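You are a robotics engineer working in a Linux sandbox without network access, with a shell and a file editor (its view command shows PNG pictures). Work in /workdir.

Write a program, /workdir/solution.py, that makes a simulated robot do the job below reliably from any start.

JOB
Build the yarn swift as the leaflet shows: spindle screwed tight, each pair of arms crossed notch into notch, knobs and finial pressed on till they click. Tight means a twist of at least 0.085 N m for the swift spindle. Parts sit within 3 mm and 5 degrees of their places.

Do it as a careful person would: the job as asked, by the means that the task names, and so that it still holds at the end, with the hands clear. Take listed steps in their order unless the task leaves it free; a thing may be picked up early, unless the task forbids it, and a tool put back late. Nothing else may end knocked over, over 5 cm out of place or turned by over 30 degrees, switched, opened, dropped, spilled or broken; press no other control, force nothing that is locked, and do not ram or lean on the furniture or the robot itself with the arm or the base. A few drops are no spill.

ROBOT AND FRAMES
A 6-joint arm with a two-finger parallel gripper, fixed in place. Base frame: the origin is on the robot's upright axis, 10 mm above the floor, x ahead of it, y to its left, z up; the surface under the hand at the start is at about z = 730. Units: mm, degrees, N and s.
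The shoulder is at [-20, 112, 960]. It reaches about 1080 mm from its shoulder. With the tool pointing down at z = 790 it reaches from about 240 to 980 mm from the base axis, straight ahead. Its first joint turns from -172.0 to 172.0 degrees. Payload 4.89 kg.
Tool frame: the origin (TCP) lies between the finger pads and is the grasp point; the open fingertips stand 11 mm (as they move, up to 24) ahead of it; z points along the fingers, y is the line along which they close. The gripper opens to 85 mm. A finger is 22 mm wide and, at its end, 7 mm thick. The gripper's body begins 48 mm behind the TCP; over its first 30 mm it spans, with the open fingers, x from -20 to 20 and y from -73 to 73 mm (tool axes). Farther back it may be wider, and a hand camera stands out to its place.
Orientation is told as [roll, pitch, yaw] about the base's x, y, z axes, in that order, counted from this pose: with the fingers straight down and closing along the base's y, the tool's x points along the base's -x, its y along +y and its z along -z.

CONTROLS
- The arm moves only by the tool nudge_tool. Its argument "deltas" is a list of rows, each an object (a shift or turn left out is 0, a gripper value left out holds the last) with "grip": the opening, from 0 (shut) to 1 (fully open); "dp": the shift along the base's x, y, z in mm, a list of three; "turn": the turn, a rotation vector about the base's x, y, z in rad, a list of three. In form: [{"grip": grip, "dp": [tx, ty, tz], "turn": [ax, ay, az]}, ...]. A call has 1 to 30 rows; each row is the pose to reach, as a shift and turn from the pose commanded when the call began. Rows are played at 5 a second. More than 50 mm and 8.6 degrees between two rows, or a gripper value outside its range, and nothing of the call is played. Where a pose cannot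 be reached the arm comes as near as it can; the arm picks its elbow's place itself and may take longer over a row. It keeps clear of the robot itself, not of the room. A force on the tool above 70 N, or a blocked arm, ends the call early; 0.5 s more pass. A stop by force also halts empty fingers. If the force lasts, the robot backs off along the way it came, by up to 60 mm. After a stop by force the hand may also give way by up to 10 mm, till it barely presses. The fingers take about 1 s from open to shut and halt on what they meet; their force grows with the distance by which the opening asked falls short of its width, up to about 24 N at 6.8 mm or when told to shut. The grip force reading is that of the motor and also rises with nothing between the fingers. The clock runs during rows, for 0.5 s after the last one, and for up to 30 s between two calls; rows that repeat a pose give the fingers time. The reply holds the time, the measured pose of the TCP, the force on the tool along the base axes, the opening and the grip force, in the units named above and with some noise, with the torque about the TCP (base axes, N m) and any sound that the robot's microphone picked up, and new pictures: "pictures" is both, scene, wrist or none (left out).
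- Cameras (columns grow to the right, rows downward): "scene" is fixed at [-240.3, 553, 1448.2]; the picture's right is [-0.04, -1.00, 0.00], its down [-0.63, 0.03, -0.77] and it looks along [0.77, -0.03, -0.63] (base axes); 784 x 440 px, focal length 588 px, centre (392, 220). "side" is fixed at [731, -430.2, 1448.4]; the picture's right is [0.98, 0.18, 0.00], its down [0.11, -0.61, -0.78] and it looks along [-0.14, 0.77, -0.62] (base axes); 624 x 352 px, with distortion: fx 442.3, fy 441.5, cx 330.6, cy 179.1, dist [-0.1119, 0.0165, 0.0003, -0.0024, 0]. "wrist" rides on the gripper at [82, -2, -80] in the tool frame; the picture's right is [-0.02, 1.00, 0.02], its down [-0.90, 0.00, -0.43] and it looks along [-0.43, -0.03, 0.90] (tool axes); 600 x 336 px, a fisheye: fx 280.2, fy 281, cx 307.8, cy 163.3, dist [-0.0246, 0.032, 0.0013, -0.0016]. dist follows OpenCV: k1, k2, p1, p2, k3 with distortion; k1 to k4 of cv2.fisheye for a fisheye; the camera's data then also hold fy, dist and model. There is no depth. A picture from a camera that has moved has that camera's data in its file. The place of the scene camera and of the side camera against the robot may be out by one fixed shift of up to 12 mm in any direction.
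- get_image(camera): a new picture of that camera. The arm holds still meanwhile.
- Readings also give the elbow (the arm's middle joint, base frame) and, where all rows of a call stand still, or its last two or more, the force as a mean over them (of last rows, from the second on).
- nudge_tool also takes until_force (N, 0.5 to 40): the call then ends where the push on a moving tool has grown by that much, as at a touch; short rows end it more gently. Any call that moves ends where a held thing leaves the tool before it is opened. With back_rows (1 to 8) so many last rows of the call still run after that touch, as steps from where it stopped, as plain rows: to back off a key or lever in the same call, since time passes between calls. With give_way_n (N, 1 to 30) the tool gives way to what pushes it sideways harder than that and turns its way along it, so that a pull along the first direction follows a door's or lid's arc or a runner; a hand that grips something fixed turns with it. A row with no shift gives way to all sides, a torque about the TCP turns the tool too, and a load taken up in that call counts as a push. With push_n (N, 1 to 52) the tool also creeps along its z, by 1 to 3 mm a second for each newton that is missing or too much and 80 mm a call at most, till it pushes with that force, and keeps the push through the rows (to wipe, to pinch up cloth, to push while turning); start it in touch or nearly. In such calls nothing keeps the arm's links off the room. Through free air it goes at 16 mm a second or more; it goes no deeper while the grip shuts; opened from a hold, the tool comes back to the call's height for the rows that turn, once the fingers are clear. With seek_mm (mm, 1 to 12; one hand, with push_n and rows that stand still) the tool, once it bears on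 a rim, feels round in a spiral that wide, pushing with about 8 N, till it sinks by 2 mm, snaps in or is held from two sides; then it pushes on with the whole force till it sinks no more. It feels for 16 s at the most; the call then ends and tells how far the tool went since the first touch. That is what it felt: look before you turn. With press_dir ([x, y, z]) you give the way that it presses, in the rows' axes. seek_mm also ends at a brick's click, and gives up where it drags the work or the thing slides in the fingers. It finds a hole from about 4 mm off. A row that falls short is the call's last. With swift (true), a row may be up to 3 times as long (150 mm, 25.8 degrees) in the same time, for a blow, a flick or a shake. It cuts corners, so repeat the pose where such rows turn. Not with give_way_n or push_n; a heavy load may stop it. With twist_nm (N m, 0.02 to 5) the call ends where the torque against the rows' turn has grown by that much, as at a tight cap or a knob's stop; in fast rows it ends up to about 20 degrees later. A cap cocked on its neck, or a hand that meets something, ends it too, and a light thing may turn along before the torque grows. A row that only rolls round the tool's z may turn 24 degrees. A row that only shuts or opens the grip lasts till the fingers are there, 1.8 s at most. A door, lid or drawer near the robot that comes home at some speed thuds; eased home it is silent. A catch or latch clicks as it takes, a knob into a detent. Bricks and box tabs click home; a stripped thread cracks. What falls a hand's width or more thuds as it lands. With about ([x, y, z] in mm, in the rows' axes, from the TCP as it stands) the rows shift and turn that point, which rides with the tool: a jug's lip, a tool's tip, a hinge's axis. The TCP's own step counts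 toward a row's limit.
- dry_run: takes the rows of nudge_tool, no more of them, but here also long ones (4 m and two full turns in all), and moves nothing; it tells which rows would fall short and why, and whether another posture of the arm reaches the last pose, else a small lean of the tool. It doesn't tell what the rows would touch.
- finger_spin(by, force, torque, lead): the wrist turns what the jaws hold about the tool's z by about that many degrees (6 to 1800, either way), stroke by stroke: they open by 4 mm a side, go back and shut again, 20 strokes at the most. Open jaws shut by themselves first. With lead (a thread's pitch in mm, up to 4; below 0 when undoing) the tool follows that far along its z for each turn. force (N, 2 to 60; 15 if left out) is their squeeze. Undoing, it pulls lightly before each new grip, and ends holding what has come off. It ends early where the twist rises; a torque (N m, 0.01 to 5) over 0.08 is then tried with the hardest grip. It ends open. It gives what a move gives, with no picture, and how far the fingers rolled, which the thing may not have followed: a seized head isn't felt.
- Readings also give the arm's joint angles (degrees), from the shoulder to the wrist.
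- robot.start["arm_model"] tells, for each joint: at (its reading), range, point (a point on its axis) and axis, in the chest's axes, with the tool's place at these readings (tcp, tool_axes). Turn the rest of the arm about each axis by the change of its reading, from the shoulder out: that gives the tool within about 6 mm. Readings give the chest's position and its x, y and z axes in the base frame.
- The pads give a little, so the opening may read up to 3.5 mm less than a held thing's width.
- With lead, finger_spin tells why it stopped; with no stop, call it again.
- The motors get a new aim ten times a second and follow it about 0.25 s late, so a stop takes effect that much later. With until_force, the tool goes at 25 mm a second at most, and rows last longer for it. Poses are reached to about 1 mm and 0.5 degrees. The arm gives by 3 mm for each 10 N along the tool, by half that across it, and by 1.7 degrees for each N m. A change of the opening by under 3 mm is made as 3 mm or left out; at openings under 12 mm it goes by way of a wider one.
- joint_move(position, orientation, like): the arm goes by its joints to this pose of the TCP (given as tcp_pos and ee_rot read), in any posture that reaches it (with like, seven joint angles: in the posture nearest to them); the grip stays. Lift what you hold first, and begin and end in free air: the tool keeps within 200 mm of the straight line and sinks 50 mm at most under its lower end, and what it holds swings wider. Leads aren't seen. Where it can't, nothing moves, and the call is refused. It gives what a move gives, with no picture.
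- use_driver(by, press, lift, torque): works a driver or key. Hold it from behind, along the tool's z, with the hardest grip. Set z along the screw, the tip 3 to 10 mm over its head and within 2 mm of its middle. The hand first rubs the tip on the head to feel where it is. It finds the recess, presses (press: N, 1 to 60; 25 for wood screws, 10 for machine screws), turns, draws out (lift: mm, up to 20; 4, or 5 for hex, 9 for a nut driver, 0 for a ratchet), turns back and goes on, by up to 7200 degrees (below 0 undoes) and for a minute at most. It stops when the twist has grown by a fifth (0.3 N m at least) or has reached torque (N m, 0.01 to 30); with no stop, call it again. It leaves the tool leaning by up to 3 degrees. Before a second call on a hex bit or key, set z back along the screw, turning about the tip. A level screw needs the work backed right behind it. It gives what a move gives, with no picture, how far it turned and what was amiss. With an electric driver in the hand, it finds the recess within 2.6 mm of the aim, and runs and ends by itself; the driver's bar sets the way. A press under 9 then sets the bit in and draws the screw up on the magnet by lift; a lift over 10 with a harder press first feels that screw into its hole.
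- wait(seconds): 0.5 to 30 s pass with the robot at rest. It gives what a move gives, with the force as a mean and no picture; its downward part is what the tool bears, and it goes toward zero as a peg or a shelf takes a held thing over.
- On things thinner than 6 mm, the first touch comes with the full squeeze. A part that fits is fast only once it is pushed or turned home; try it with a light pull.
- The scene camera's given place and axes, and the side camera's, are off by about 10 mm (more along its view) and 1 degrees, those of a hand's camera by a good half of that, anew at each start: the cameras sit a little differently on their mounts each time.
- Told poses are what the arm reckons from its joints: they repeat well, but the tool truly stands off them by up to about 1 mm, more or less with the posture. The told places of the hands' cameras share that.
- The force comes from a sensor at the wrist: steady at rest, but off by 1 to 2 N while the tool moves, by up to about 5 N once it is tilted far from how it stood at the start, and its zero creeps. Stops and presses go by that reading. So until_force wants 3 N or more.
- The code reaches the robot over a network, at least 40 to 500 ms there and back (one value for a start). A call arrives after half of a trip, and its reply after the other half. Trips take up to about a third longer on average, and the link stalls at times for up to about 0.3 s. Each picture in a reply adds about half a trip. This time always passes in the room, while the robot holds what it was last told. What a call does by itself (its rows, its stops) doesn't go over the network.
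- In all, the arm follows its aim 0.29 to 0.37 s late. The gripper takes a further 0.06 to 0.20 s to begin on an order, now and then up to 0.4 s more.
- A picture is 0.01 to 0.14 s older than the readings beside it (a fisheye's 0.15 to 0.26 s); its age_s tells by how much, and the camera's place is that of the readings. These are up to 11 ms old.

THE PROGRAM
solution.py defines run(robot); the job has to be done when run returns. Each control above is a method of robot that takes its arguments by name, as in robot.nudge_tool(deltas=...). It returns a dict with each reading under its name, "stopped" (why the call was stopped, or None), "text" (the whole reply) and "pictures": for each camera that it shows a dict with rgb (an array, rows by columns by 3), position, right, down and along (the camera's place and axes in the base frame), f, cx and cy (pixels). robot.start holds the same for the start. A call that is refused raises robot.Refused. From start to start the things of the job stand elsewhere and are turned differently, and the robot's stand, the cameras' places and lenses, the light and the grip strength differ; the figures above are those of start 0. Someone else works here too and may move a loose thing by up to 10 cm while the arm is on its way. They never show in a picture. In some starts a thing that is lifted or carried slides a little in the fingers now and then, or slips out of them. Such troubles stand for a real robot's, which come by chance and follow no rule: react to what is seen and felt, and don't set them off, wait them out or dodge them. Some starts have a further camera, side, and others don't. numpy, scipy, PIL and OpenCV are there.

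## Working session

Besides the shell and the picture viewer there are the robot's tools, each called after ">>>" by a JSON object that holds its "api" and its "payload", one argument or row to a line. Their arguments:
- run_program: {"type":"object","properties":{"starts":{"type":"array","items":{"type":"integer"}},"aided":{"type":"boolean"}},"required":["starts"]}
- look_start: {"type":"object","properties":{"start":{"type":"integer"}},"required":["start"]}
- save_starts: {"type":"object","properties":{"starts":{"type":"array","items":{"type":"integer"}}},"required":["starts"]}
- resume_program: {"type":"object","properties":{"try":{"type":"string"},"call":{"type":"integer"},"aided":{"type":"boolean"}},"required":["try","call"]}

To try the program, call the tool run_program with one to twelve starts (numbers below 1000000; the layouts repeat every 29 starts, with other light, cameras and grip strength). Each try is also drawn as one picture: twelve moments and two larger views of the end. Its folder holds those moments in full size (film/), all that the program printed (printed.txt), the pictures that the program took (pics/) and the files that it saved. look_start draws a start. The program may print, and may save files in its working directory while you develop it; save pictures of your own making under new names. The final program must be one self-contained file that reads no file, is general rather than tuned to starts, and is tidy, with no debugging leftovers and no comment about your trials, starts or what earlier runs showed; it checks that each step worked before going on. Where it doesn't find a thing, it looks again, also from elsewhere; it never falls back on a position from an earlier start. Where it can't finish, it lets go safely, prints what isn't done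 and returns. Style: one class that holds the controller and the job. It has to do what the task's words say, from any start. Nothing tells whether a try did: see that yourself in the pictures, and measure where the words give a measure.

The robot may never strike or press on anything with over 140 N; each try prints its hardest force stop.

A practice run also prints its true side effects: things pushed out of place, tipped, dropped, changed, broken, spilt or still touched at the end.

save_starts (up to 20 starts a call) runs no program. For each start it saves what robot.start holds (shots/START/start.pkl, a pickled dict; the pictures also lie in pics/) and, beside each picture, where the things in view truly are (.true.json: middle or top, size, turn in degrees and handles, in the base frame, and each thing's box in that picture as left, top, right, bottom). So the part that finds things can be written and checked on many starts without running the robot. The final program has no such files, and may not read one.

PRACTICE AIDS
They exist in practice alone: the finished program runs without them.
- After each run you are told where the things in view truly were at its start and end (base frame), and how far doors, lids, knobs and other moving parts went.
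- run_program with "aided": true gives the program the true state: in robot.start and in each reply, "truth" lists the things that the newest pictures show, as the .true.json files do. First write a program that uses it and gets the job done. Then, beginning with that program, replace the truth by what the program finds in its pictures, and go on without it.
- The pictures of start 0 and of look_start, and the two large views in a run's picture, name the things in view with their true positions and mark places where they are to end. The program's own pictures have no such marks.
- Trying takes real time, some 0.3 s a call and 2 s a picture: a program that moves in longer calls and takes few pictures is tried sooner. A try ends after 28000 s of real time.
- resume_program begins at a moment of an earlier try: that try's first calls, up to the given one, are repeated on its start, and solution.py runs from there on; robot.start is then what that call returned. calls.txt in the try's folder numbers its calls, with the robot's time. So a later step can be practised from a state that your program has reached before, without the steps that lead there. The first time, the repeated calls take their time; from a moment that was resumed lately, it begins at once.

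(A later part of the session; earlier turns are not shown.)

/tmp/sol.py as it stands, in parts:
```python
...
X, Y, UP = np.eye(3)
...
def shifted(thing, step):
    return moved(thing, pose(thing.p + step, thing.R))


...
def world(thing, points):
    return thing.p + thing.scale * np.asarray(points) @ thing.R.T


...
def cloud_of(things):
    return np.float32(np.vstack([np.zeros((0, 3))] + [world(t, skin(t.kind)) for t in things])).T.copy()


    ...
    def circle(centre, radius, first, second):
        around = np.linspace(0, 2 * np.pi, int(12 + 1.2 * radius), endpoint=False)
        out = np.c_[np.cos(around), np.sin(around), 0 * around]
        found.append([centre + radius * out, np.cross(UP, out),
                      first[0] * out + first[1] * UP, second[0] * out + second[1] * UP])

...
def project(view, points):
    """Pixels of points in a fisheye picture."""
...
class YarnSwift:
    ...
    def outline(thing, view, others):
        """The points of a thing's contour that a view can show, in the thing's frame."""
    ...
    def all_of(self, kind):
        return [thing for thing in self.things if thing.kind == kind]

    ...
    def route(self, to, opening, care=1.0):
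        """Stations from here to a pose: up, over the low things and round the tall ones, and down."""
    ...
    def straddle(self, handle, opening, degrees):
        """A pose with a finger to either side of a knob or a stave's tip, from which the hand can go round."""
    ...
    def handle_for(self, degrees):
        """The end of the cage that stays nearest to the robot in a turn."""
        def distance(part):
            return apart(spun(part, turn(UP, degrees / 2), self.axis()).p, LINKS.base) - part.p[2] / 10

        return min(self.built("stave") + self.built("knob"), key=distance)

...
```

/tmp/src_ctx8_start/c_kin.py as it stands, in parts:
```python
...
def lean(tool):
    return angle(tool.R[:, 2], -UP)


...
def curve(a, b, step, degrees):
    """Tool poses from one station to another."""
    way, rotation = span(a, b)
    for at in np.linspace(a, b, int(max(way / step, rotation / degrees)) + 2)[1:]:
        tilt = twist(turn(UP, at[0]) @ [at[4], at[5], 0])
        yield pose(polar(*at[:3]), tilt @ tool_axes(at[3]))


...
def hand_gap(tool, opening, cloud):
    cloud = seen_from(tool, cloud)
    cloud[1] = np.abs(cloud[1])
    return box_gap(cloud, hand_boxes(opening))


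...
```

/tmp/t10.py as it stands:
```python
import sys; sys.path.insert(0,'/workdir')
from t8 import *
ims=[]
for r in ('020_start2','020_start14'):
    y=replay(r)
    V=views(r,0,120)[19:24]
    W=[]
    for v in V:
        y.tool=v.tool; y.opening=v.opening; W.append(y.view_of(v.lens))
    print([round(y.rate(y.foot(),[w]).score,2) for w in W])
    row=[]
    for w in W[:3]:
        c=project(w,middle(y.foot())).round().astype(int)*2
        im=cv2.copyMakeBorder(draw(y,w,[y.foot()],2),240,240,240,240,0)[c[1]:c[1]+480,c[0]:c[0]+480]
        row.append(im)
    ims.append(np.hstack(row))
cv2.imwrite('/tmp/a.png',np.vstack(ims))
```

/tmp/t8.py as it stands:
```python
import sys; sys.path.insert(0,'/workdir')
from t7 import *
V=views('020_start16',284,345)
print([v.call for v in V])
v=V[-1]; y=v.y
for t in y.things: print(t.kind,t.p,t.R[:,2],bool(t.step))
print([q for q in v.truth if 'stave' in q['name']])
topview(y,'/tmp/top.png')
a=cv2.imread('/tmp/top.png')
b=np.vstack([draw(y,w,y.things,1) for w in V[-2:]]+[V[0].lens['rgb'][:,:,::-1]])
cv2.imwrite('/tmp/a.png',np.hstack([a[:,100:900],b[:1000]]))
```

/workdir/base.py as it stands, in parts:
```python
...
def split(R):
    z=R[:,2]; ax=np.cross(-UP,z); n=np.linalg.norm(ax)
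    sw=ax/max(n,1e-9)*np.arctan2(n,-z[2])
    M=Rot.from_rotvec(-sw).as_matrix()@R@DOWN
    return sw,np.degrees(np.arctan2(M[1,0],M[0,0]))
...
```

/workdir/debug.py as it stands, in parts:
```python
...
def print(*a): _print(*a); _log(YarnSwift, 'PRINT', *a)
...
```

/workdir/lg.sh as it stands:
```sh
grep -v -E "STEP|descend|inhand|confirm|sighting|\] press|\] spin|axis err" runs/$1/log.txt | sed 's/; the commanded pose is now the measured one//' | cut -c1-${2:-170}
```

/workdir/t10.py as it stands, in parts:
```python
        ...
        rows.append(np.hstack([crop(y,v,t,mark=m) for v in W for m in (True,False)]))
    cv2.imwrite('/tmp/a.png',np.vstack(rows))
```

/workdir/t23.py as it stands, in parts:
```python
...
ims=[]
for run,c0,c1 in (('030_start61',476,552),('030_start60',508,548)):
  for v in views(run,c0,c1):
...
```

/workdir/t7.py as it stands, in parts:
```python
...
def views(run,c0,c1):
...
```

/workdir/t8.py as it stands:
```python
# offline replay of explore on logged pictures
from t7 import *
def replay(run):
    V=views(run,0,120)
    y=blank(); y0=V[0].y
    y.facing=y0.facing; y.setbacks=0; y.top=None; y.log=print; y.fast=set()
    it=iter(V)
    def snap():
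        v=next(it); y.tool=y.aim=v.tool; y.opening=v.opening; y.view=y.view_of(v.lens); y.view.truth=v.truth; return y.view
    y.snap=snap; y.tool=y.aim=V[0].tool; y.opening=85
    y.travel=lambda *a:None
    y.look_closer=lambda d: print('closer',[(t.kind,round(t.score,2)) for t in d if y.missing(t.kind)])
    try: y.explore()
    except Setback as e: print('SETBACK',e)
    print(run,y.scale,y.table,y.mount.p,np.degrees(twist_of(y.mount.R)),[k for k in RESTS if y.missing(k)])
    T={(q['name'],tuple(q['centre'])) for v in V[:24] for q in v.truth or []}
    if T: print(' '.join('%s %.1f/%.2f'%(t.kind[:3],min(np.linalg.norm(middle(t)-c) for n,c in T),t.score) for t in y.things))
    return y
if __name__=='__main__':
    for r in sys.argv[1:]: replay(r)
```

>>> {"api": "run_program", "payload": {
  "starts": [100,88,91,93,95,96,98,99,107,113]
}}

```text
start 100: the program ran to its end; ended at 2039 s after 701 calls; force stops 0; side effects: none; picture: runs/033_start100/film.png
truly, at the start (base frame, mm): 
truly, at the end (base frame, mm): stone foot middle [649.0, 520.0, 768.0], turned -124.0 degrees; bearing ring middle [649.0, 519.0, 817.0], turned -126.0 degrees; cross arm middle [649.0, 519.0, 831.0], turned 177.0 degrees; cross arm middle [649.0, 520.0, 831.0], turned 87.0 degrees; cross arm middle [650.0, 520.0, 957.0], turned 177.0 degrees; cross arm middle [649.0, 520.0, 957.0], turned 87.0 degrees; cane sleeve middle [649.0, 519.0, 894.0], turned 164.0 degrees; cane stave middle [520.0, 528.0, 901.0], turned 66.0 degrees; cane stave middle [780.0, 512.0, 901.0], turned 165.0 degrees; cane stave middle [642.0, 390.0, 901.0], turned -153.0 degrees; cane stave middle [656.0, 650.0, 901.0], turned -15.0 degrees; top collar middle [649.0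, 519.0, 973.0], turned -22.0 degrees; swift spindle middle [649.0, 520.0, 888.0], turned 162.0 degrees; stave knob middle [656.0, 649.0, 979.0], turned -160.0 degrees; stave knob middle [780.0, 512.0, 979.0], turned 154.0 degrees; stave knob middle [642.0, 390.0, 979.0], turned -166.0 degrees
Setback: the knob is no longer where it was seen.
The swift is built.

start 88: the program ran to its end; ended at 2137 s after 696 calls; force stops 0; side effects: none; picture: runs/033_start88/film.png
truly, at the start (base frame, mm): 
truly, at the end (base frame, mm): stone foot middle [687.0, 416.0, 765.0], turned 162.0 degrees; bearing ring middle [688.0, 415.0, 807.0], turned 85.0 degrees; cross arm middle [687.0, 416.0, 819.0], turned 79.0 degrees; cross arm middle [687.0, 416.0, 819.0], turned 168.0 degrees; cross arm middle [687.0, 416.0, 928.0], turned -102.0 degrees; cross arm middle [687.0, 416.0, 928.0], turned -13.0 degrees; cane sleeve middle [687.0, 416.0, 874.0], turned 45.0 degrees; cane stave middle [577.0, 440.0, 880.0], turned -74.0 degrees; cane stave middle [709.0, 527.0, 880.0], turned -126.0 degrees; cane stave middle [798.0, 392.0, 880.0], turned -169.0 degrees; cane stave middle [665.0, 305.0, 880.0], turned 72.0 degrees; top collar middle [687.0, 416.0, 942.0], turned -35.0 degrees; swift spindle middle [687.0, 416.0, 868.0], turned -32.0 degrees; stave knob middle [577.0, 440.0, 947.0], turned 37.0 degrees; stave knob middle [710.0, 527.0, 947.0], turned -79.0 degrees; stave knob middle [665.0, 305.0, 947.0], turned -120.0 degrees
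The swift is built.

start 91: the program ran to its end; ended at 2548 s after 1090 calls; force stops 0; side effects: none; picture: runs/033_start91/film.png
truly, at the start (base frame, mm): 
truly, at the end (base frame, mm): 
Setback: the spindle is not at its place.
Setback: no spindle is to be seen.
Setback: no spindle is to be seen.
Setback: no spindle is to be seen.
Setback: no spindle is to be seen.
Setback: no spindle is to be seen.
Setback: no spindle is to be seen.
Setback: no spindle is to be seen.
Not done: spindle screwed tight, bearing ring, lower arm, lower arm, sleeve, stave, stave, stave, stave, upper arm, upper arm, knob, knob, knob, knob, knobs pressed on, prop cleared away, crosses set square, collar, finial pressed on

start 93: the program ran to its end; ended at 2065 s after 674 calls; force stops 0; side effects: none; picture: runs/033_start93/film.png
truly, at the start (base frame, mm): 
truly, at the end (base frame, mm): stone foot middle [634.0, 370.0, 760.0], turned -99.0 degrees; bearing ring middle [634.0, 370.0, 804.0], turned 130.0 degrees; cross arm middle [635.0, 370.0, 930.0], turned 77.0 degrees; cross arm middle [635.0, 370.0, 816.0], turned -14.0 degrees; cross arm middle [635.0, 370.0, 816.0], turned -103.0 degrees; cross arm middle [635.0, 370.0, 930.0], turned -13.0 degrees; cane sleeve middle [635.0, 370.0, 873.0], turned -19.0 degrees; cane stave middle [521.0, 398.0, 880.0], turned -2.0 degrees; cane stave middle [749.0, 342.0, 880.0], turned -161.0 degrees; cane stave middle [661.0, 484.0, 880.0], turned 88.0 degrees; cane stave middle [608.0, 255.0, 880.0], turned -58.0 degrees; top collar middle [634.0, 370.0, 944.0], turned 120.0 degrees; swift spindle middle [634.0, 370.0, 868.0], turned 27.0 degrees; stave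 knob middle [749.0, 342.0, 950.0], turned 36.0 degrees; stave knob middle [608.0, 255.0, 950.0], turned -101.0 degrees; stave knob middle [661.0, 484.0, 950.0], turned -30.0 degrees
The swift is built.

start 95: the program ran to its end; ended at 2249 s after 788 calls; force stops 0; side effects: none; picture: runs/033_start95/film.png
truly, at the start (base frame, mm): stone foot middle [601.0, 631.0, 757.0], turned 70.0 degrees; bearing ring middle [481.0, 535.0, 737.0], turned -99.0 degrees; cross arm middle [430.0, 360.0, 742.0], turned -47.0 degrees; cross arm middle [762.0, 467.0, 742.0], turned 46.0 degrees; cross arm middle [769.0, 380.0, 742.0], turned 35.0 degrees; cross arm middle [780.0, 283.0, 742.0], turned 38.0 degrees; cane sleeve middle [382.0, 489.0, 785.0], turned -112.0 degrees; cane stave middle [309.0, 594.0, 814.0], turned 148.0 degrees; cane stave middle [343.0, 647.0, 814.0], turned 38.0 degrees; cane stave middle [377.0, 701.0, 814.0], turned -21.0 degrees; cane stave middle [411.0, 754.0, 814.0], turned -154.0 degrees; top collar middle [149.0, 645.0, 739.0], turned -101.0 degrees; swift spindle middle [193.0, 740.0, 747.0], turned -88.0 degrees; stave knob middle [300.0, 857.0, 744.0], turned 69.0 degrees; stave knob middle [366.0, 812.0, 744.0], turned -109.0 degrees; stave knob middle [467.0, 609.0, 744.0], turned -1.0 degrees
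truly, at the end (base frame, mm): stone foot middle [601.0, 631.0, 757.0], turned 70.0 degrees; bearing ring middle [601.0, 630.0, 806.0], turned -85.0 degrees; cross arm middle [601.0, 630.0, 944.0], turned -37.0 degrees; cross arm middle [602.0, 630.0, 819.0], turned -127.0 degrees; cross arm middle [601.0, 630.0, 819.0], turned -37.0 degrees; cross arm middle [602.0, 630.0, 944.0], turned -127.0 degrees; cane sleeve middle [602.0, 630.0, 882.0], turned 151.0 degrees; cane stave middle [524.0, 527.0, 889.0], turned 41.0 degrees; cane stave middle [498.0, 708.0, 889.0], turned -61.0 degrees; cane stave middle [679.0, 733.0, 889.0], turned -116.0 degrees; cane stave middle [704.0, 552.0, 889.0], turned 104.0 degrees; top collar middle [602.0, 631.0, 960.0], turned -131.0 degrees; swift spindle middle [601.0, 631.0, 876.0], turned -113.0 degrees; stave knob middle [679.0, 733.0, 966.0], turned -46.0 degrees; stave knob middle [498.0, 708.0, 966.0], turned 152.0 degrees; stave knob middle [704.0, 552.0, 966.0], turned -70.0 degrees
Setback: the fingers closed to 0.0 mm on the ring.
Setback: stopped in row 1: the held thing left the tool; the commanded pose is now the measured one.
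Setback: stopped in row 4: the held thing left the tool; the commanded pose is now the measured one.
Setback: stopped in row 1: the held thing left the tool; the commanded pose is now the measured one.
The swift is built.

start 96: the program ran to its end; ended at 2049 s after 692 calls; force stops 0; side effects: none; picture: runs/033_start96/film.png
truly, at the start (base frame, mm): 
truly, at the end (base frame, mm): stone foot middle [605.0, 577.0, 769.0], turned -132.0 degrees; bearing ring middle [605.0, 577.0, 819.0], turned -180.0 degrees; cross arm middle [606.0, 577.0, 960.0], turned 174.0 degrees; cross arm middle [606.0, 577.0, 833.0], turned 84.0 degrees; cross arm middle [606.0, 577.0, 833.0], turned 174.0 degrees; cross arm middle [606.0, 577.0, 960.0], turned 84.0 degrees; cane sleeve middle [606.0, 577.0, 897.0], turned -61.0 degrees; cane stave middle [737.0, 564.0, 904.0], turned 55.0 degrees; cane stave middle [592.0, 446.0, 904.0], turned -88.0 degrees; cane stave middle [620.0, 708.0, 904.0], turned 153.0 degrees; cane stave middle [475.0, 591.0, 904.0], turned -98.0 degrees; top collar middle [606.0, 577.0, 977.0], turned -130.0 degrees; swift spindle middle [605.0, 577.0, 890.0], turned 6.0 degrees; stave knob middle [592.0, 446.0, 983.0], turned 41.0 degrees; stave knob middle [737.0, 564.0, 983.0], turned 59.0 degrees; stave knob middle [620.0, 708.0, 983.0], turned 79.0 degrees
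The swift is built.

start 98: the program ran to its end; ended at 1944 s after 674 calls; force stops 0; side effects: none; picture: runs/033_start98/film.png
truly, at the start (base frame, mm): stone foot middle [544.0, 459.0, 765.0], turned -43.0 degrees; bearing ring middle [686.0, 470.0, 746.0], turned 14.0 degrees; cross arm middle [677.0, 360.0, 751.0], turned 35.0 degrees; cross arm middle [729.0, 270.0, 751.0], turned 53.0 degrees; cross arm middle [759.0, 186.0, 751.0], turned 48.0 degrees; cross arm middle [832.0, 162.0, 751.0], turned 53.0 degrees; cane sleeve middle [355.0, 726.0, 791.0], turned 139.0 degrees; cane stave middle [311.0, 447.0, 817.0], turned -99.0 degrees; cane stave middle [319.0, 504.0, 817.0], turned -129.0 degrees; cane stave middle [328.0, 562.0, 817.0], turned 138.0 degrees; cane stave middle [337.0, 619.0, 817.0], turned 67.0 degrees; top collar middle [386.0, 849.0, 748.0], turned 32.0 degrees; swift spindle middle [243.0, 372.0, 755.0], turned -47.0 degrees; stave knob middle [517.0, 301.0, 753.0], turned 69.0 degrees; stave knob middle [483.0, 546.0, 753.0], turned 9.0 degrees; stave knob middle [496.0, 607.0, 753.0], turned -64.0 degrees
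truly, at the end (base frame, mm): stone foot middle [544.0, 459.0, 765.0], turned -43.0 degrees; bearing ring middle [544.0, 459.0, 810.0], turned -92.0 degrees; cross arm middle [543.0, 459.0, 822.0], turned 164.0 degrees; cross arm middle [543.0, 459.0, 822.0], turned 74.0 degrees; cross arm middle [544.0, 458.0, 936.0], turned 163.0 degrees; cross arm middle [543.0, 459.0, 936.0], turned 74.0 degrees; cane sleeve middle [544.0, 458.0, 879.0], turned -152.0 degrees; cane stave middle [657.0, 425.0, 886.0], turned -28.0 degrees; cane stave middle [510.0, 345.0, 886.0], turned -43.0 degrees; cane stave middle [576.0, 572.0, 886.0], turned -154.0 degrees; cane stave middle [430.0, 492.0, 886.0], turned 141.0 degrees; top collar middle [543.0, 459.0, 951.0], turned 5.0 degrees; swift spindle middle [544.0, 459.0, 874.0], turned 49.0 degrees; stave knob middle [657.0, 425.0, 956.0], turned 97.0 degrees; stave knob middle [430.0, 492.0, 956.0], turned -131.0 degrees; stave knob middle [576.0, 572.0, 956.0], turned 8.0 degrees
The swift is built.

start 99: the program ran to its end; ended at 2073 s after 690 calls; force stops 0; side effects: none; picture: runs/033_start99/film.png
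truly, at the start (base frame, mm): 
truly, at the end (base frame, mm): stone foot middle [560.0, 499.0, 764.0], turned -92.0 degrees; bearing ring middle [560.0, 499.0, 809.0], turned -161.0 degrees; cross arm middle [561.0, 500.0, 822.0], turned 117.0 degrees; cross arm middle [560.0, 500.0, 822.0], turned 28.0 degrees; cross arm middle [561.0, 499.0, 939.0], turned -63.0 degrees; cross arm middle [560.0, 500.0, 939.0], turned 28.0 degrees; cane sleeve middle [561.0, 500.0, 880.0], turned 26.0 degrees; cane stave middle [454.0, 443.0, 887.0], turned -68.0 degrees; cane stave middle [667.0, 557.0, 887.0], turned 166.0 degrees; cane stave middle [506.0, 607.0, 887.0], turned -106.0 degrees; cane stave middle [615.0, 392.0, 887.0], turned 3.0 degrees; top collar middle [507.0, 677.0, 766.0], turned -177.0 degrees; swift spindle middle [560.0, 499.0, 875.0], turned -23.0 degrees; stave knob middle [505.0, 607.0, 960.0], turned -93.0 degrees; stave knob middle [667.0, 557.0, 959.0], turned -160.0 degrees; stave knob middle [615.0, 392.0, 959.0], turned -8.0 degrees
Setback: row 29 steps farther than a row can; nothing moved.
Setback: row 29 steps farther than a row can; nothing moved.
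Setback: row 29 steps farther than a row can; nothing moved.
Setback: row 29 steps farther than a row can; nothing moved.
Setback: stopped in row 8: the held thing left the tool; the commanded pose is now the measured one.
Setback: row 1 steps farther than a row can; nothing moved.
Setback: row 29 steps farther than a row can; nothing moved.
Setback: row 29 steps farther than a row can; nothing moved.
Not done: knobs pressed on, prop cleared away, crosses set square, collar, finial pressed on

start 107: the program ran to its end; ended at 2073 s after 713 calls; force stops 0; side effects: none; picture: runs/033_start107/film.png
truly, at the start (base frame, mm): 
truly, at the end (base frame, mm): stone foot middle [601.0, 455.0, 760.0], turned -140.0 degrees; bearing ring middle [601.0, 455.0, 805.0], turned 73.0 degrees; cross arm middle [602.0, 454.0, 936.0], turned 150.0 degrees; cross arm middle [602.0, 455.0, 818.0], turned 60.0 degrees; cross arm middle [601.0, 455.0, 818.0], turned 150.0 degrees; cross arm middle [601.0, 454.0, 936.0], turned 60.0 degrees; cane sleeve middle [602.0, 454.0, 877.0], turned -7.0 degrees; cane stave middle [707.0, 394.0, 884.0], turned 12.0 degrees; cane stave middle [497.0, 516.0, 884.0], turned 64.0 degrees; cane stave middle [541.0, 349.0, 884.0], turned -124.0 degrees; cane stave middle [662.0, 560.0, 884.0], turned -46.0 degrees; top collar middle [601.0, 454.0, 951.0], turned -74.0 degrees; swift spindle middle [601.0, 455.0, 871.0], turned -162.0 degrees; stave knob middle [707.0, 394.0, 956.0], turned 125.0 degrees; stave knob middle [497.0, 516.0, 956.0], turned -129.0 degrees; stave knob middle [662.0, 560.0, 956.0], turned -153.0 degrees
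Setback: the finial is no longer where it was seen.
The swift is built.

start 113: the program ran to its end; ended at 2203 s after 723 calls; force stops 0; side effects: none; picture: runs/033_start113/film.png
truly, at the start (base frame, mm): 
truly, at the end (base frame, mm): stone foot middle [725.0, 558.0, 759.0], turned 53.0 degrees; bearing ring middle [725.0, 558.0, 805.0], turned -90.0 degrees; cross arm middle [725.0, 558.0, 818.0], turned 17.0 degrees; cross arm middle [725.0, 558.0, 818.0], turned 107.0 degrees; cross arm middle [725.0, 558.0, 934.0], turned -163.0 degrees; cross arm middle [725.0, 558.0, 934.0], turned 107.0 degrees; cane sleeve middle [724.0, 558.0, 876.0], turned -25.0 degrees; cane stave middle [760.0, 442.0, 883.0], turned 26.0 degrees; cane stave middle [689.0, 674.0, 883.0], turned 83.0 degrees; cane stave middle [609.0, 523.0, 883.0], turned -157.0 degrees; cane stave middle [840.0, 593.0, 883.0], turned -43.0 degrees; top collar middle [725.0, 557.0, 949.0], turned -9.0 degrees; swift spindle middle [725.0, 558.0, 870.0], turned -79.0 degrees; stave knob middle [840.0, 593.0, 955.0], turned 73.0 degrees; stave knob middle [609.0, 523.0, 955.0], turned -61.0 degrees; stave knob middle [689.0, 674.0, 955.0], turned -92.0 degrees
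Setback: stopped in row 7: the held thing left the tool; the commanded pose is now the measured one.
Setback: the arm is no longer where it was seen.
The swift is built.
```

```bash
cd /workdir; cut -c1-200 runs/033_start91/log.txt | head -30; echo; awk -F'[][]' '$2>=420' runs/033_start99/log.txt | cut -c1-150 | head -50
```

```text
[50] close foot 0.74
[50] scale 0.9506 748.73 [ 1.18  2.44 -1.85] [ 0.14 -0.15 -0.17] missing [] foot [493.54 552.62 748.75] 702 fo0.49 ar0.75 ar0.73 ar0.73 ar0.72 ri0.81 co0.66 kn0.77 kn0.76 kn0.72 kn0.68 le0.72 ra0.80 s
[50] === STEP 0 spindle screwed tight cpu 65
[58] pick spi(272,539,761.5)0.64 lean 48 grasp [-12.98   0.    72.18] gap 9.0
[67] inhand spindle 0.62 127 0.8 126 [0.14 0.21 0.42] -0.18
[67]   SLID
[69] inhand spindle 0.79 126 0.79 126 [ 0.09  0.01 -0.06] 0.02
[70] descend [-0.21  0.7   0.88] [-0.2 -1.6 -3.2]
[76] pick spi(84,614,844.4)0.74 lean 0 grasp [  0.    0.  176.2] gap 9.0
[89] inhand spindle 0.04 153 0.08 156 [-4.58  0.09  0.12] 4.68
[91] descend [-3.73  0.17  0.45] [ 0.2 -0.4 -2.5]
[94] descend [-4.94 -1.    4.91] [ 0.1  0.2 -2.1]
[95] rubbed [-2.49 -0.4  -0.83] [-0.7 -0.1 -1.8]
[96] descend [-5.04 -1.3   4.71] [ 0.   0.3 -2.1]
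[98] descend [-4.5  -1.1   4.71] [-0.1  0.  -2.1]
[99] rubbed [-2.35 -0.4  -0.93] [-0.6 -0.1 -2.2]
[100] descend [-4.8  -1.3   4.41] [-0.2 -0.1 -1.6]
[102] descend [-4.63 -1.09  4.31] [-0.2 -0.3 -2. ]
[103] rubbed [-2.49 -0.36 -0.8 ] [-0.1 -0.2 -2.4]
[104] descend [-4.73 -1.59  4.11] [ 0.1 -0.3 -1.9]
[106] descend [-4.13 -1.43  4.21] [ 0.3 -0.1 -1.9]
[107] rubbed [-2.49 -0.4  -0.97] [-0.4 -0.3 -2.3]
[108] descend [-4.43 -1.53  3.81] [ 0.  -0.2 -2. ]
[109] !! finger_spin None the grip shut on nothing
[109] spin 7.78 the grip shut on nothing
[110] !! finger_spin None the jaws are shut, and hold nothing
[110] spin 7.78 the jaws are shut, and hold nothing
[111] !! finger_spin None the jaws are shut, and hold nothing
[111] spin 7.78 the jaws are shut, and hold nothing
[112] !! finger_spin None the jaws are shut, and hold nothing

[422] inhand knob 0.73 17 0.77 17 [0.01 0.01 0.24] 0.02
[424] descend [-0.39 -0.16 -0.54] [0.2 0.8 1.5]
[430] confirm 0.78 86 [-0.08 -0.02  0.76] 0.08
[430] === STEP press_knobs cpu 102
[439] pick col(431,852,746.2)0.85 lean 12 grasp [-3.04  0.   26.38] gap 9.0
[446] inhand collar 0.74 53 0.79 53 [-0.07  0.19  0.15] -0.48
[447] descend [-0.6   0.31  0.43] [ 0.1  1.1 -0.1]
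[457] pick fin(147,571,754.2)0.72 lean 44 grasp [-12.54   0.    26.2 ] gap 9.0
[465] inhand finial 0.77 37 0.82 37 [-0.08  0.12 -0.04] 3.63
[466] descend [-0.26  0.3   0.72] [-1.4  0.2  2.5]
[472] prop 187.3 32.02
[472] pick rac(437,620,750.8)0.78 lean 0 grasp [-68.     0.    23.18] gap 9.0
[483] prop 131.68 32.16
[490] pushed 16.36 lash 5.5 left 1.32 skew -2.12 [ 0.6  0.1 -0.9]
[497] pushed 4.63 lash 6.82 left 0.05 skew -1.82 [ 0.1  0.  -0.5]
[502] press 3.17 4.2 []
[503] press 3.27 6.5 []
[504] press 3.47 8.5 []
[505] press 3.67 12.5 []
[506] press 3.67 14.5 []
[507] press 3.87 18.1 []
[508] !! nudge_tool snap 
[508] press 4.67 17.7 ['snap']
[516] pushed 87.66 lash 6.87 left -0.33 skew -2.42 [ 0.2  0.  -0.5]
[521] press 3.42 2.8 []
[522] press 3.62 5.2 []
[523] press 3.92 8.4 []
[524] press 3.92 10.2 []
[525] press 4.12 13.8 []
[526] press 4.22 15.9 []
[527] !! nudge_tool snap 
[527] press 4.92 17.8 ['snap']
[535] pushed 95.94 lash 6.53 left 2.81 skew 2.73 [ 0.8  0.4 -1.7]
[540] press 2.88 3.6 []
[541] press 3.08 5.8 []
[542] press 3.48 9.5 []
[543] press 3.48 11.4 []
[544] press 3.68 15.4 []
[545] !! nudge_tool snap 
[545] press 4.48 16.3 ['snap']
[550] PRINT Setback: row 29 steps farther than a row can; nothing moved.
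[552] === STEP press_knobs cpu 116
[560] prop 131.33 32.14
[565] PRINT Setback: row 29 steps farther than a row can; nothing moved.
[567] === STEP press_knobs cpu 121
[575] prop 131.44 32.11
[580] PRINT Setback: row 29 steps farther than a row can; nothing moved.
[582] === STEP press_knobs cpu 126
[590] prop 131.43 32.19
[595] PRINT Setback: row 29 steps farther than a row can; nothing moved.
```

View /workdir/runs/033_start91/film.png

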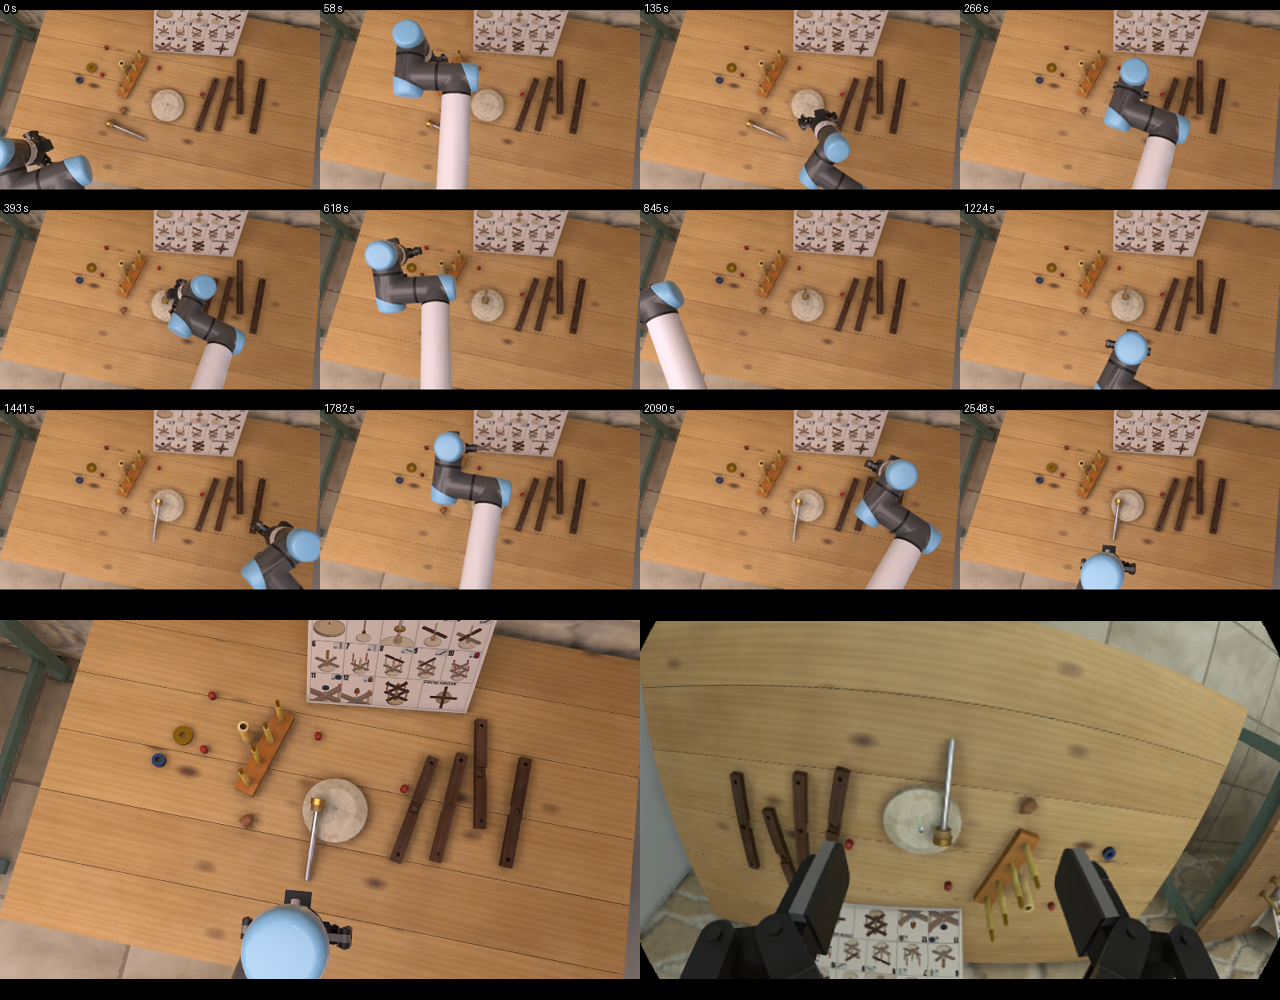

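```bash
cd /workdir && export OMP_NUM_THREADS=1 OPENBLAS_NUM_THREADS=1 && sed -n '78,96p' runs/033_start91/calls.txt | cut -c1-170; sh lg.sh 033_start91 | sed -n '14,30p'; cat > /tmp/q.py <<'E'
import sys; sys.path.insert(0,'/workdir')
from t10 import *
V=views('033_start91',77,126)+[v for v in views('030_start71',379,379)]+views('030_start60',646,646)
print([v.call for v in V])
ims=[]
for v in V:
    im=v.lens['rgb'][:,:,::-1].copy(); y=v.y
    for t in v.held+y.all_of('spindle'):
        o=y.outline(t,v,[])
        for u in project(v,world(t,o.points)): cv2.circle(im,(int(round(u[0])),int(round(u[1]))),0,(0,255,0),-1)
    im=im[:,100:500].copy(); cv2.putText(im,'%d w%.1f'%(v.call,v.opening),(2,12),0,.5,(255,255,255)); ims.append(im)
ims=(ims+[ims[0]*0]*10)[:6]
cv2.imwrite('/tmp/a.png',np.vstack([np.hstack(ims[:3]),np.hstack(ims[3:])]))
E
python3 /tmp/q.py
```

```text
78 253.6 s get_image
79 257.4 s nudge_tool
80 258.8 s nudge_tool
81 260.8 s nudge_tool
82 266.4 s nudge_tool
83 267.5 s wait
84 268.6 s nudge_tool
85 269.8 s wait
86 270.9 s nudge_tool
87 272.0 s wait
88 273.2 s nudge_tool
89 273.3 s get_image
90 275.3 s nudge_tool
91 278.2 s nudge_tool
92 279.9 s nudge_tool
93 281.5 s nudge_tool
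94 284.4 s nudge_tool
95 291.2 s nudge_tool
96 292.8 s nudge_tool
[113] !! finger_spin None the jaws are shut, and hold nothing
[114] !! finger_spin None the jaws are shut, and hold nothing
[115] !! finger_spin None the jaws are shut, and hold nothing
[116] !! finger_spin None the jaws are shut, and hold nothing
[117] !! finger_spin None the jaws are shut, and hold nothing
[123] PRINT Setback: the spindle is not at its place.
[136] closer ['spindle'] ['spi(617,780,761.3)0.24']
[143] UPDATE gone ['sta(346,708,822.4)0.74'] new ['sta(346,708,822.4)0.70']
[147] HUNT spindle
[185] closer ['spindle'] ['spi(754,699,761.3)0.24']
[230] closer ['spindle'] []
[268] closer ['spindle'] ['spi(-61,981,761.2)0.24']
[275] PRINT Setback: no spindle is to be seen.
[286] HUNT spindle
[325] closer ['spindle'] []
[363] closer ['spindle'] []
[401] closer ['spindle'] ['spi(-51,993,761.2)0.22']
[78, 89, 121, 123, 379, 646]
```

View /tmp/a.png

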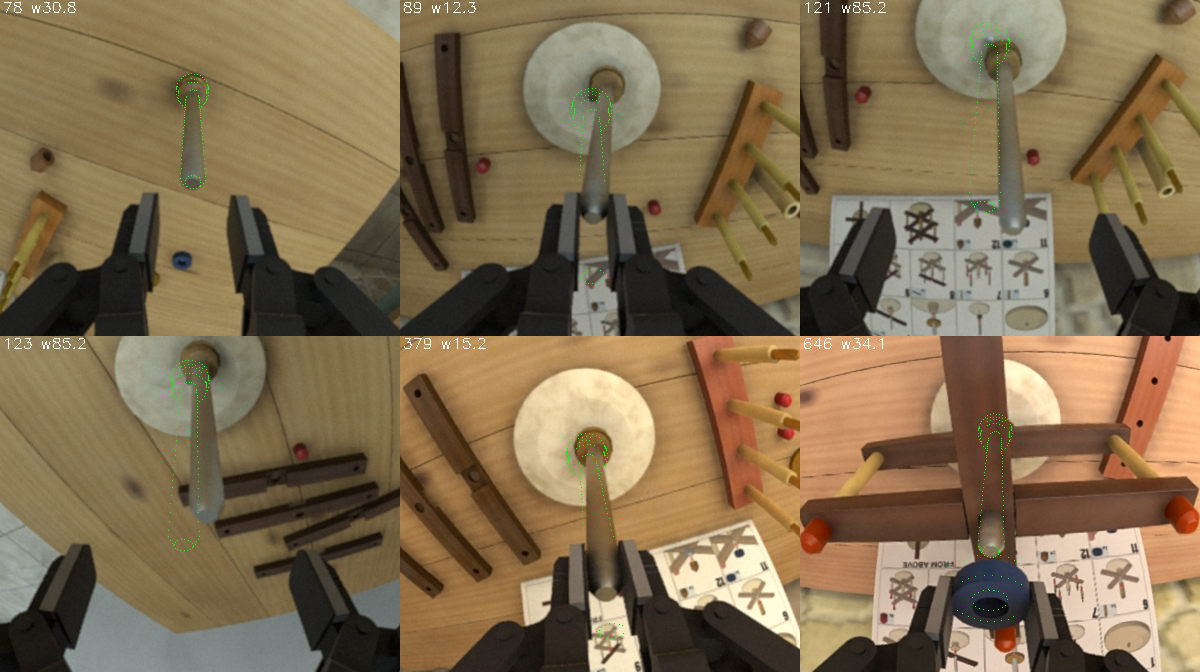

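```bash
cd /workdir && awk -F'[][]' '$2>=595' runs/033_start99/log.txt | cut -c1-150 | head -22; sed -n '604,628p' runs/033_start99/calls.txt | tr '\n' ';'; echo; python3 - <<'E'
import glob,re
for f in sorted(glob.glob('runs/0[23][0-9]_*/calls.txt')):
    if f[5:8] not in ('026','030','033'): continue
    L=[l.split() for l in open(f) if l[0].isdigit()]
    s=''.join(l[3][0] for l in L)
    print(f[5:17],[(m.start()+1,len(m.group())//2) for m in re.finditer('(wn)+',s) if len(m.group())>2],s.count('w'),end=' | ')
E
```

```text
[595] PRINT Setback: row 29 steps farther than a row can; nothing moved.
[597] === STEP press_knobs cpu 131
[605] prop 131.63 32.22
[606] !! nudge_tool None stopped in row 8: the held thing left the tool; the commanded pose is now the measured one
[607] PRINT Setback: stopped in row 8: the held thing left the tool; the commanded pose is now the measured one.
[609] === STEP press_knobs cpu 136
[617] prop 131.46 32.25
[622] PRINT Setback: row 1 steps farther than a row can; nothing moved.
[624] === STEP press_knobs cpu 139
[633] prop 131.77 32.24
[638] PRINT Setback: row 29 steps farther than a row can; nothing moved.
[640] === STEP press_knobs cpu 144
[648] prop 131.78 32.35
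[652] PRINT Setback: row 29 steps farther than a row can; nothing moved.
[652] === STEP clear_prop cpu 149
[656] pick rac(406,592,751.0)0.91 lean 12 grasp [-52.66   0.    25.01] gap 9.0
[671] pick fin(507,677,791.2)0.88 lean 12 grasp [ 3.14  0.   27.24] gap 9.0
[679] inhand finial 0.75 39 0.82 39 [ 0.45  0.06 -0.19] 0.09
[680] descend [-0.12  0.06  0.28] [ 0.9 -0.1 -0.6]
[683] PRINT Not done: knobs pressed on, prop cleared away, crosses set square, collar, finial pressed on
604 1828.9 s nudge_tool;605 1829.2 s get_image;606 1831.6 s nudge_tool;607 1832.8 s wait;608 1834.2 s nudge_tool;609 1836.7 s nudge_tool;610 1842.6 s nudge_tool;611 1842.8 s get_image;612 1850.0 s nudge_tool;613 1850.3 s get_image;614 1858.1 s nudge_tool;615 1858.4 s get_image;616 1864.8 s nudge_tool;617 1865.0 s get_image;618 1872.1 s nudge_tool;619 1872.4 s get_image;620 1874.2 s nudge_tool;621 1876.9 s nudge_tool;622 1887.5 s nudge_tool;623 1889.2 s nudge_tool;624 1891.7 s nudge_tool;625 1898.0 s nudge_tool;626 1898.2 s get_image;627 1905.5 s nudge_tool;628 1905.7 s get_image;
026_start30/ [] 5 | 026_start42/ [] 2 | 026_start46/ [] 0 | 026_start65/ [] 1 | 026_start73/ [] 2 | 026_start82/ [] 0 | 026_start84/ [] 1 | 026_start86/ [(218, 3)] 9 | 030_start59/ [] 0 | 030_start60/ [] 2 | 030_start61/ [] 1 | 030_start71/ [(373, 3)] 14 | 030_start77/ [] 1 | 030_start83/ [(517, 2)] 3 | 033_start100 [] 1 | 033_start107 [] 1 | 033_start113 [] 2 | 033_start88/ [] 1 | 033_start91/ [(83, 3)] 3 | 033_start93/ [] 1 | 033_start95/ [] 3 | 033_start96/ [(72, 2)] 3 | 033_start98/ [] 0 | 033_start99/ [] 2 | 
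```

```bash
cd /workdir && for s in 100 88 93 95 96 98 107 113; do echo "== $s"; grep -E "pushed|\] skew|!!|PRINT|prop " runs/033_start$s/log.txt | grep -v "rose to" | sed -E 's/ \[ ?-?[0-9. -]+\]$//; s/nudge_tool //; s/; the commanded.*//; s/the held thing left the tool/LEFT/; s/^\[[0-9]+\] //; s/pushed/P/; s/ lash /\//; s/ left /\//; s/ skew /\//' | grep -v "PRINT Setback: stopped" | tr '\n' ';' | cut -c1-900; echo; done
```

```text
== 100
PRINT Setback: the knob is no longer where it was seen.;prop 181.36 32.06;P 20.24/5.5/1.3/-2.77;prop 130.6 32.26;P -18.3/6.8/0.7/2.26;P -4.42/6.1/0.09/2.65;!! snap ;P -88.18/6.01/-0.56/2.84;!! snap ;P -92.81/6.56/0.03/-3.07;!! snap ;P -92.03/6.54/0.14/2.9;!! snap ;P 18.87/6.39/0.18/1.04;=== STEP clear_prop cpu 208;skew 0.41;!! snap ;PRINT The swift is built.;

== 88
P 19.84/5.5/1.55/-2.57;P -16.85/7.05/2.3/3.05;prop 245.52 32.27;prop 131.99 32.26;P 40.31/4.75/2.24/-2.81;P 8.4/6.99/0.22/-2.84;!! snap ;P 86.31/7.21/-0.59/-2.77;!! snap ;P 92.14/6.62/-0.39/1.2;!! snap ;P 89.93/6.22/-0.06/-2.84;!! snap ;P -40.35/6.17/-0.03/-1.15;=== STEP clear_prop cpu 159;skew -0.66;!! snap ;PRINT The swift is built.;

== 93
prop 215.66 32.07;prop 130.66 32.02;P -11.29/5.5/-1.18/-0.63;!! snap ;P 88.85/6.68/-0.73/-3.34;!! snap ;P 88.17/5.94/0.48/0.97;P 4.9/6.42/-0.08/1.04;!! snap ;P 89.2/6.34/0.07/-3.16;P 3.84/6.41/-1.77/-2.85;!! snap ;P 8.84/4.64/0.28/-2.15;=== STEP clear_prop cpu 125;skew -2.44;P -2.51/4.92/1.2/1.32;skew 1.32;P 1.27/3.73/-0.54/-0.48;skew -0.48;!! snap ;PRINT The swift is built.;

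== 95
PRINT Setback: the fingers closed to 0.0 mm on the ring.;!! None stopped in row 1: LEFT;!! None stopped in row 4: LEFT;!! None stopped in row 1: LEFT;prop 214.48 32.06;prop 131.42 32.08;P 16.38/5.5/0.61/-2.71;P 3.38/6.11/0.35/-2.86;!! snap ;P 88.42/6.46/-0.64/3.5;P 4.99/5.81/-0.01/3.52;!! snap ;P 86.08/5.8/0.11/-3.1;P 6.3/5.92/0.1/-3.31;!! snap ;P 87.58/6.02/-0.49/3.39;P 6.14/5.53/0.32/3.24;!! snap ;P -18.59/5.86/-0.3/-1.5;=== STEP clear_prop cpu 131;skew -1.44;P 1.41/6.16/-0.76/1.15;skew 1.15;P -1.25/5.4/-0.68/0.43;skew 0.43;!! snap ;PRINT The swift is built.;

== 96
prop 295.82 32.06;prop 131.28 32.07;P -16.59/5.5/-0.72/2.2;P -3.62/6.22/0.26/2.84;!! snap ;P -87.48/5.96/-0.37/2.85;!! snap ;P -92.39/6.33/0.45/-3.33;!! snap ;P -92.44/5.88/-0.29/2.81;!! snap ;P 15.13/6.17/-1.34/2.37;=== STEP clear_prop cpu 156;skew 1.72;P -1.72/4.82/0.07/-0.16;skew -0.16;!! snap ;PRINT The swift is built.;

== 98
prop 242.06 32.01;prop 132.27 32.07;P 31.78/5.5/1.17/-2.84;P 4.57/6.67/-0.57/0.75;!! snap ;P -89.93/6.1/-0.62/3.26;!! snap ;P -92.75/6.72/0.22/-3.72;!! snap ;P -92.99/6.5/-0.05/3.04;!! snap ;P -33.2/6.54/0.68/-2.32;=== STEP clear_prop cpu 173;skew -2.12;P 2.15/5.86/-1.8/1.55;skew 1.55;P -1.55/4.06/-1.55/1.52;skew 1.52;P -1.55/5.61/-0.32/0.22;skew 0.22;!! snap ;PRINT The swift is built.;

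== 107
PRINT Setback: the finial is no longer where it was seen.;prop 172.71 31.83;prop 130.45 31.76;P -3.77/5.5/-1.34/2.36;P -3.84/6.84/-0.0/3.09;!! snap ;P -88.14/6.84/-0.09/3.1;!! snap ;P -91.96/6.93/0.66/-3.09;!! snap ;P -92.36/6.27/-0.45/2.93;!! snap ;P 2.68/6.72/-2.57/2.82;=== STEP clear_prop cpu 128;skew 2.17;P -2.25/4.15/-2.02/2.1;skew 2.1;P -2.28/6.17/-0.43/0.44;skew 0.44;!! snap ;PRINT The swift is built.;

== 113
!! None stopped in row 7: LEFT;PRINT Setback: the arm is no longer where it was seen.;prop 242.33 32.24;prop 131.91 32.3;P 43.66/5.5/0.64/-3.3;P 4.42/6.14/0.11/-2.78;!! snap ;P 86.16/6.25/-0.12/2.69;P 5.06/6.13/-0.02/2.35;!! snap ;P 88.29/6.11/0.04/-3.08;P 4.88/6.15/-0.14/-3.14;!! snap ;P 86.42/6.01/0.12/3.06;P 5.98/6.13/-0.14/3.04;!! snap ;P 44.81/5.99/-0.01/-3.13;=== STEP clear_prop cpu 130;skew -2.71;P -2.87/5.98/2.1/1.89;skew 1.89;P 1.76/3.88/0.03/-0.13;skew -0.13;!! snap ;PRINT The swift is built.;
```

```bash
cd /workdir && export OMP_NUM_THREADS=1 OPENBLAS_NUM_THREADS=1 && sed -n 100,203p src/c_kin.py; cat > /tmp/q.py <<'E'
import sys; sys.path.insert(0,'/workdir')
from t10 import *
V=views('033_start99',605,605)+views('033_start99',590,590)
for v in V:
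    y=v.y; c=cloud_of(y.things); print([round(hand_gap(v.tool,w,c),1) for w in (85,60,40,28)], round(lean(v.tool)))
    h=y.handle_for(90); w=28; to=shifted(y.straddle(h,w,90),35*UP); y.aim=y.tool=v.tool
    st=y.route(to,85); P=[q for a,b in zip(st,st[1:]) for q in curve(a,b,30,7)]
    print([(round(hand_gap(q,85,c)),round(hand_gap(q,w,c))) for q in P[:14]])
cv2.imwrite('/tmp/a.png',np.hstack([v.lens['rgb'][:,:,::-1] for v in V]))
E
python3 /tmp/q.py
```

```text
            if clear(path[-1], nearest[-1]):
                return shortened(nearest + path[::-1] if side else path + nearest[::-1], clear)
    return None


def straight(a, b, step):
    """Poses along the line from one pose to another."""
    rotation = twist_of(b.R @ a.R.T)
    count = int(max(np.linalg.norm(b.p - a.p) / step, np.degrees(np.linalg.norm(rotation)) / 4)) + 1
    shares = np.arange(1, count + 1) / count
    return [pose(a.p + share * (b.p - a.p), twist(share * rotation) @ a.R) for share in shares]


def fingertip(opening):
    """How far the fingertips stand ahead of the TCP."""
    return np.interp(opening, [0, 20, 40, 50, 60, 73, 85], [24.1, 24.1, 22.5, 21.1, 19.0, 15.6, 11.0])


@lru_cache(200)
def hand_boxes(opening):
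    """Boxes in the tool's frame that cover the hand's half at y > 0; the finger comes first."""
    y, z = opening / 2, fingertip(opening)
    return np.array([
        [(-11, y, z - 38), (11, y + 7.5, z)],
        [(-9, y, z - 42), (9, y + 14, z - 8)],
        [(-15, y, z - 60), (15, y + 28, z - 36)],
        [(-19, min(y, 12), z - 80), (19, min(y + 48, 75), z - 50)],
        [(-20, -1, -100), (20, min(62 + y / 2.5, 75), -47)],
        [(-53, -1, -125), (70, 28, -82)],
        [(60, -1, -118), (106, 22, -68)],
        [(-42, -1, -300), (42, 40, -98)],
    ], float)


@lru_cache(200)
def hand_corners(opening):
    corners = np.array([list(itertools.product(*box.T)) for box in hand_boxes(opening)])
    return np.stack([corners, corners * [1, -1, 1]], 1)


def hand_gap(tool, opening, cloud):
    cloud = seen_from(tool, cloud)
    cloud[1] = np.abs(cloud[1])
    return box_gap(cloud, hand_boxes(opening))


def twins(thing):
    """The poses in which a thing looks the same as in its own."""
    if thing.kind in BOXES:
        return [thing, moved(thing, pose(thing.p, thing.R @ turn(UP, 180)))]
    level = thing.R @ turn(UP, heading(thing.R[2]))
    found = [moved(thing, pose(thing.p, level @ turn(UP, spin))) for spin in range(0, 360, 12)]
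    if thing.kind == "sleeve":
        found += [spun(twin, turn(twin.R[:, 1], 180), middle(twin)) for twin in found]
    return found


def grasps(thing):
    """The ways to hold a thing: a cost, and the tool's pose in the thing's frame with the width.

    A bite is a cost, the tool's slant, and how far the fingertips reach past the thing's axis.
    """
    size = thing.scale * np.ptp(bounds(thing.kind), axis=0)
    frame = pose(np.zeros(3), np.eye(3))
    bites = [(slant / 40, slant, 11 + min(slant, 30) / 8) for slant in (0, 12, 24, 34, 39, 45)]
    if thing.kind in BOXES:
        axes = max((turn(X, roll) for roll in (0, 90, 180, 270)), key=lambda q: thing.R[2] @ q[:, 2])
        _, width, high = np.abs(size @ axes)
        frame = pose((size[2] * UP - high * axes[:, 2]) / 2, axes)
        holds = [(far / 80 + shallow, way * far, low) for far in (34, 50, 68, 85) for way in (1, -1)
                 for shallow, low in enumerate((2, high - 7.5))]
    else:
        width, standing, *lying = thing.scale * np.array(HOLDS[thing.kind])
        holds = [(0, 0, standing)]
        bites += [(2.5, slant, 7) for slant in (34, 39, 45)]
        if thing.R[2, 2] < 0.9:
            holds = [(0.7 * rank, 0, low) for rank, low in enumerate(lying)]
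            bites = [(((12 - depth) / 7) ** 2, slant, depth)
                     for slant in (38, 46, 54, 72, 90, 110, 135) for depth in (12, 9, 6, 4)]
        elif thing.kind == "spindle":
            bites = bites[:1]
    tips = np.array([[-11, 0, fingertip(width)], [11, 0, fingertip(width)]])
    for (cost, along, low), (further, slant, depth), way in itertools.product(holds, bites, (1, -1)):
        axes = tool_axes(0, -way * slant)
        corners = tips @ axes.T
        place = [along + way * (depth - (way * corners[:, 0]).max()), 0, low - corners[:, 2].min()]
        grasp = compose(frame, pose(place, axes))
        grasp.width = width
        if slant or way > 0:
            yield cost + further, grasp


def centred(held):
    """A thing in the tool's frame as the closing pads leave it: square to them and midway."""
    pad = np.array([0, 0, 12.0])
    axis = held.R[:, 0 if held.kind == "arm" else 2]
    pivot = middle(held) + axis * (axis @ (pad - middle(held)))
    held = spun(held, swing(axis, unit(axis * [1, 0, 1])), pivot)
    if held.kind == "arm":
        face = held.R[:, np.abs(held.R[1]).argmax()]
        held = spun(held, swing(face, np.sign(face[1]) * Y), pivot)
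    return shifted(held, -pivot * Y)


[30.0, 30.0, 30.0, 30.0] 34
[(29, 10), (24, -4), (24, -3), (30, 10), (30, 28), (30, 30), (30, 30), (30, 30), (30, 30), (30, 30), (30, 30), (30, 30), (30, 30), (30, 30)]
[30.0, 30.0, 30.0, 30.0] 34
[(29, 11), (23, -5), (23, -3), (30, 11), (30, 29), (30, 30), (30, 30), (30, 30), (30, 30), (30, 30), (30, 30), (30, 30), (30, 30), (30, 30)]
```

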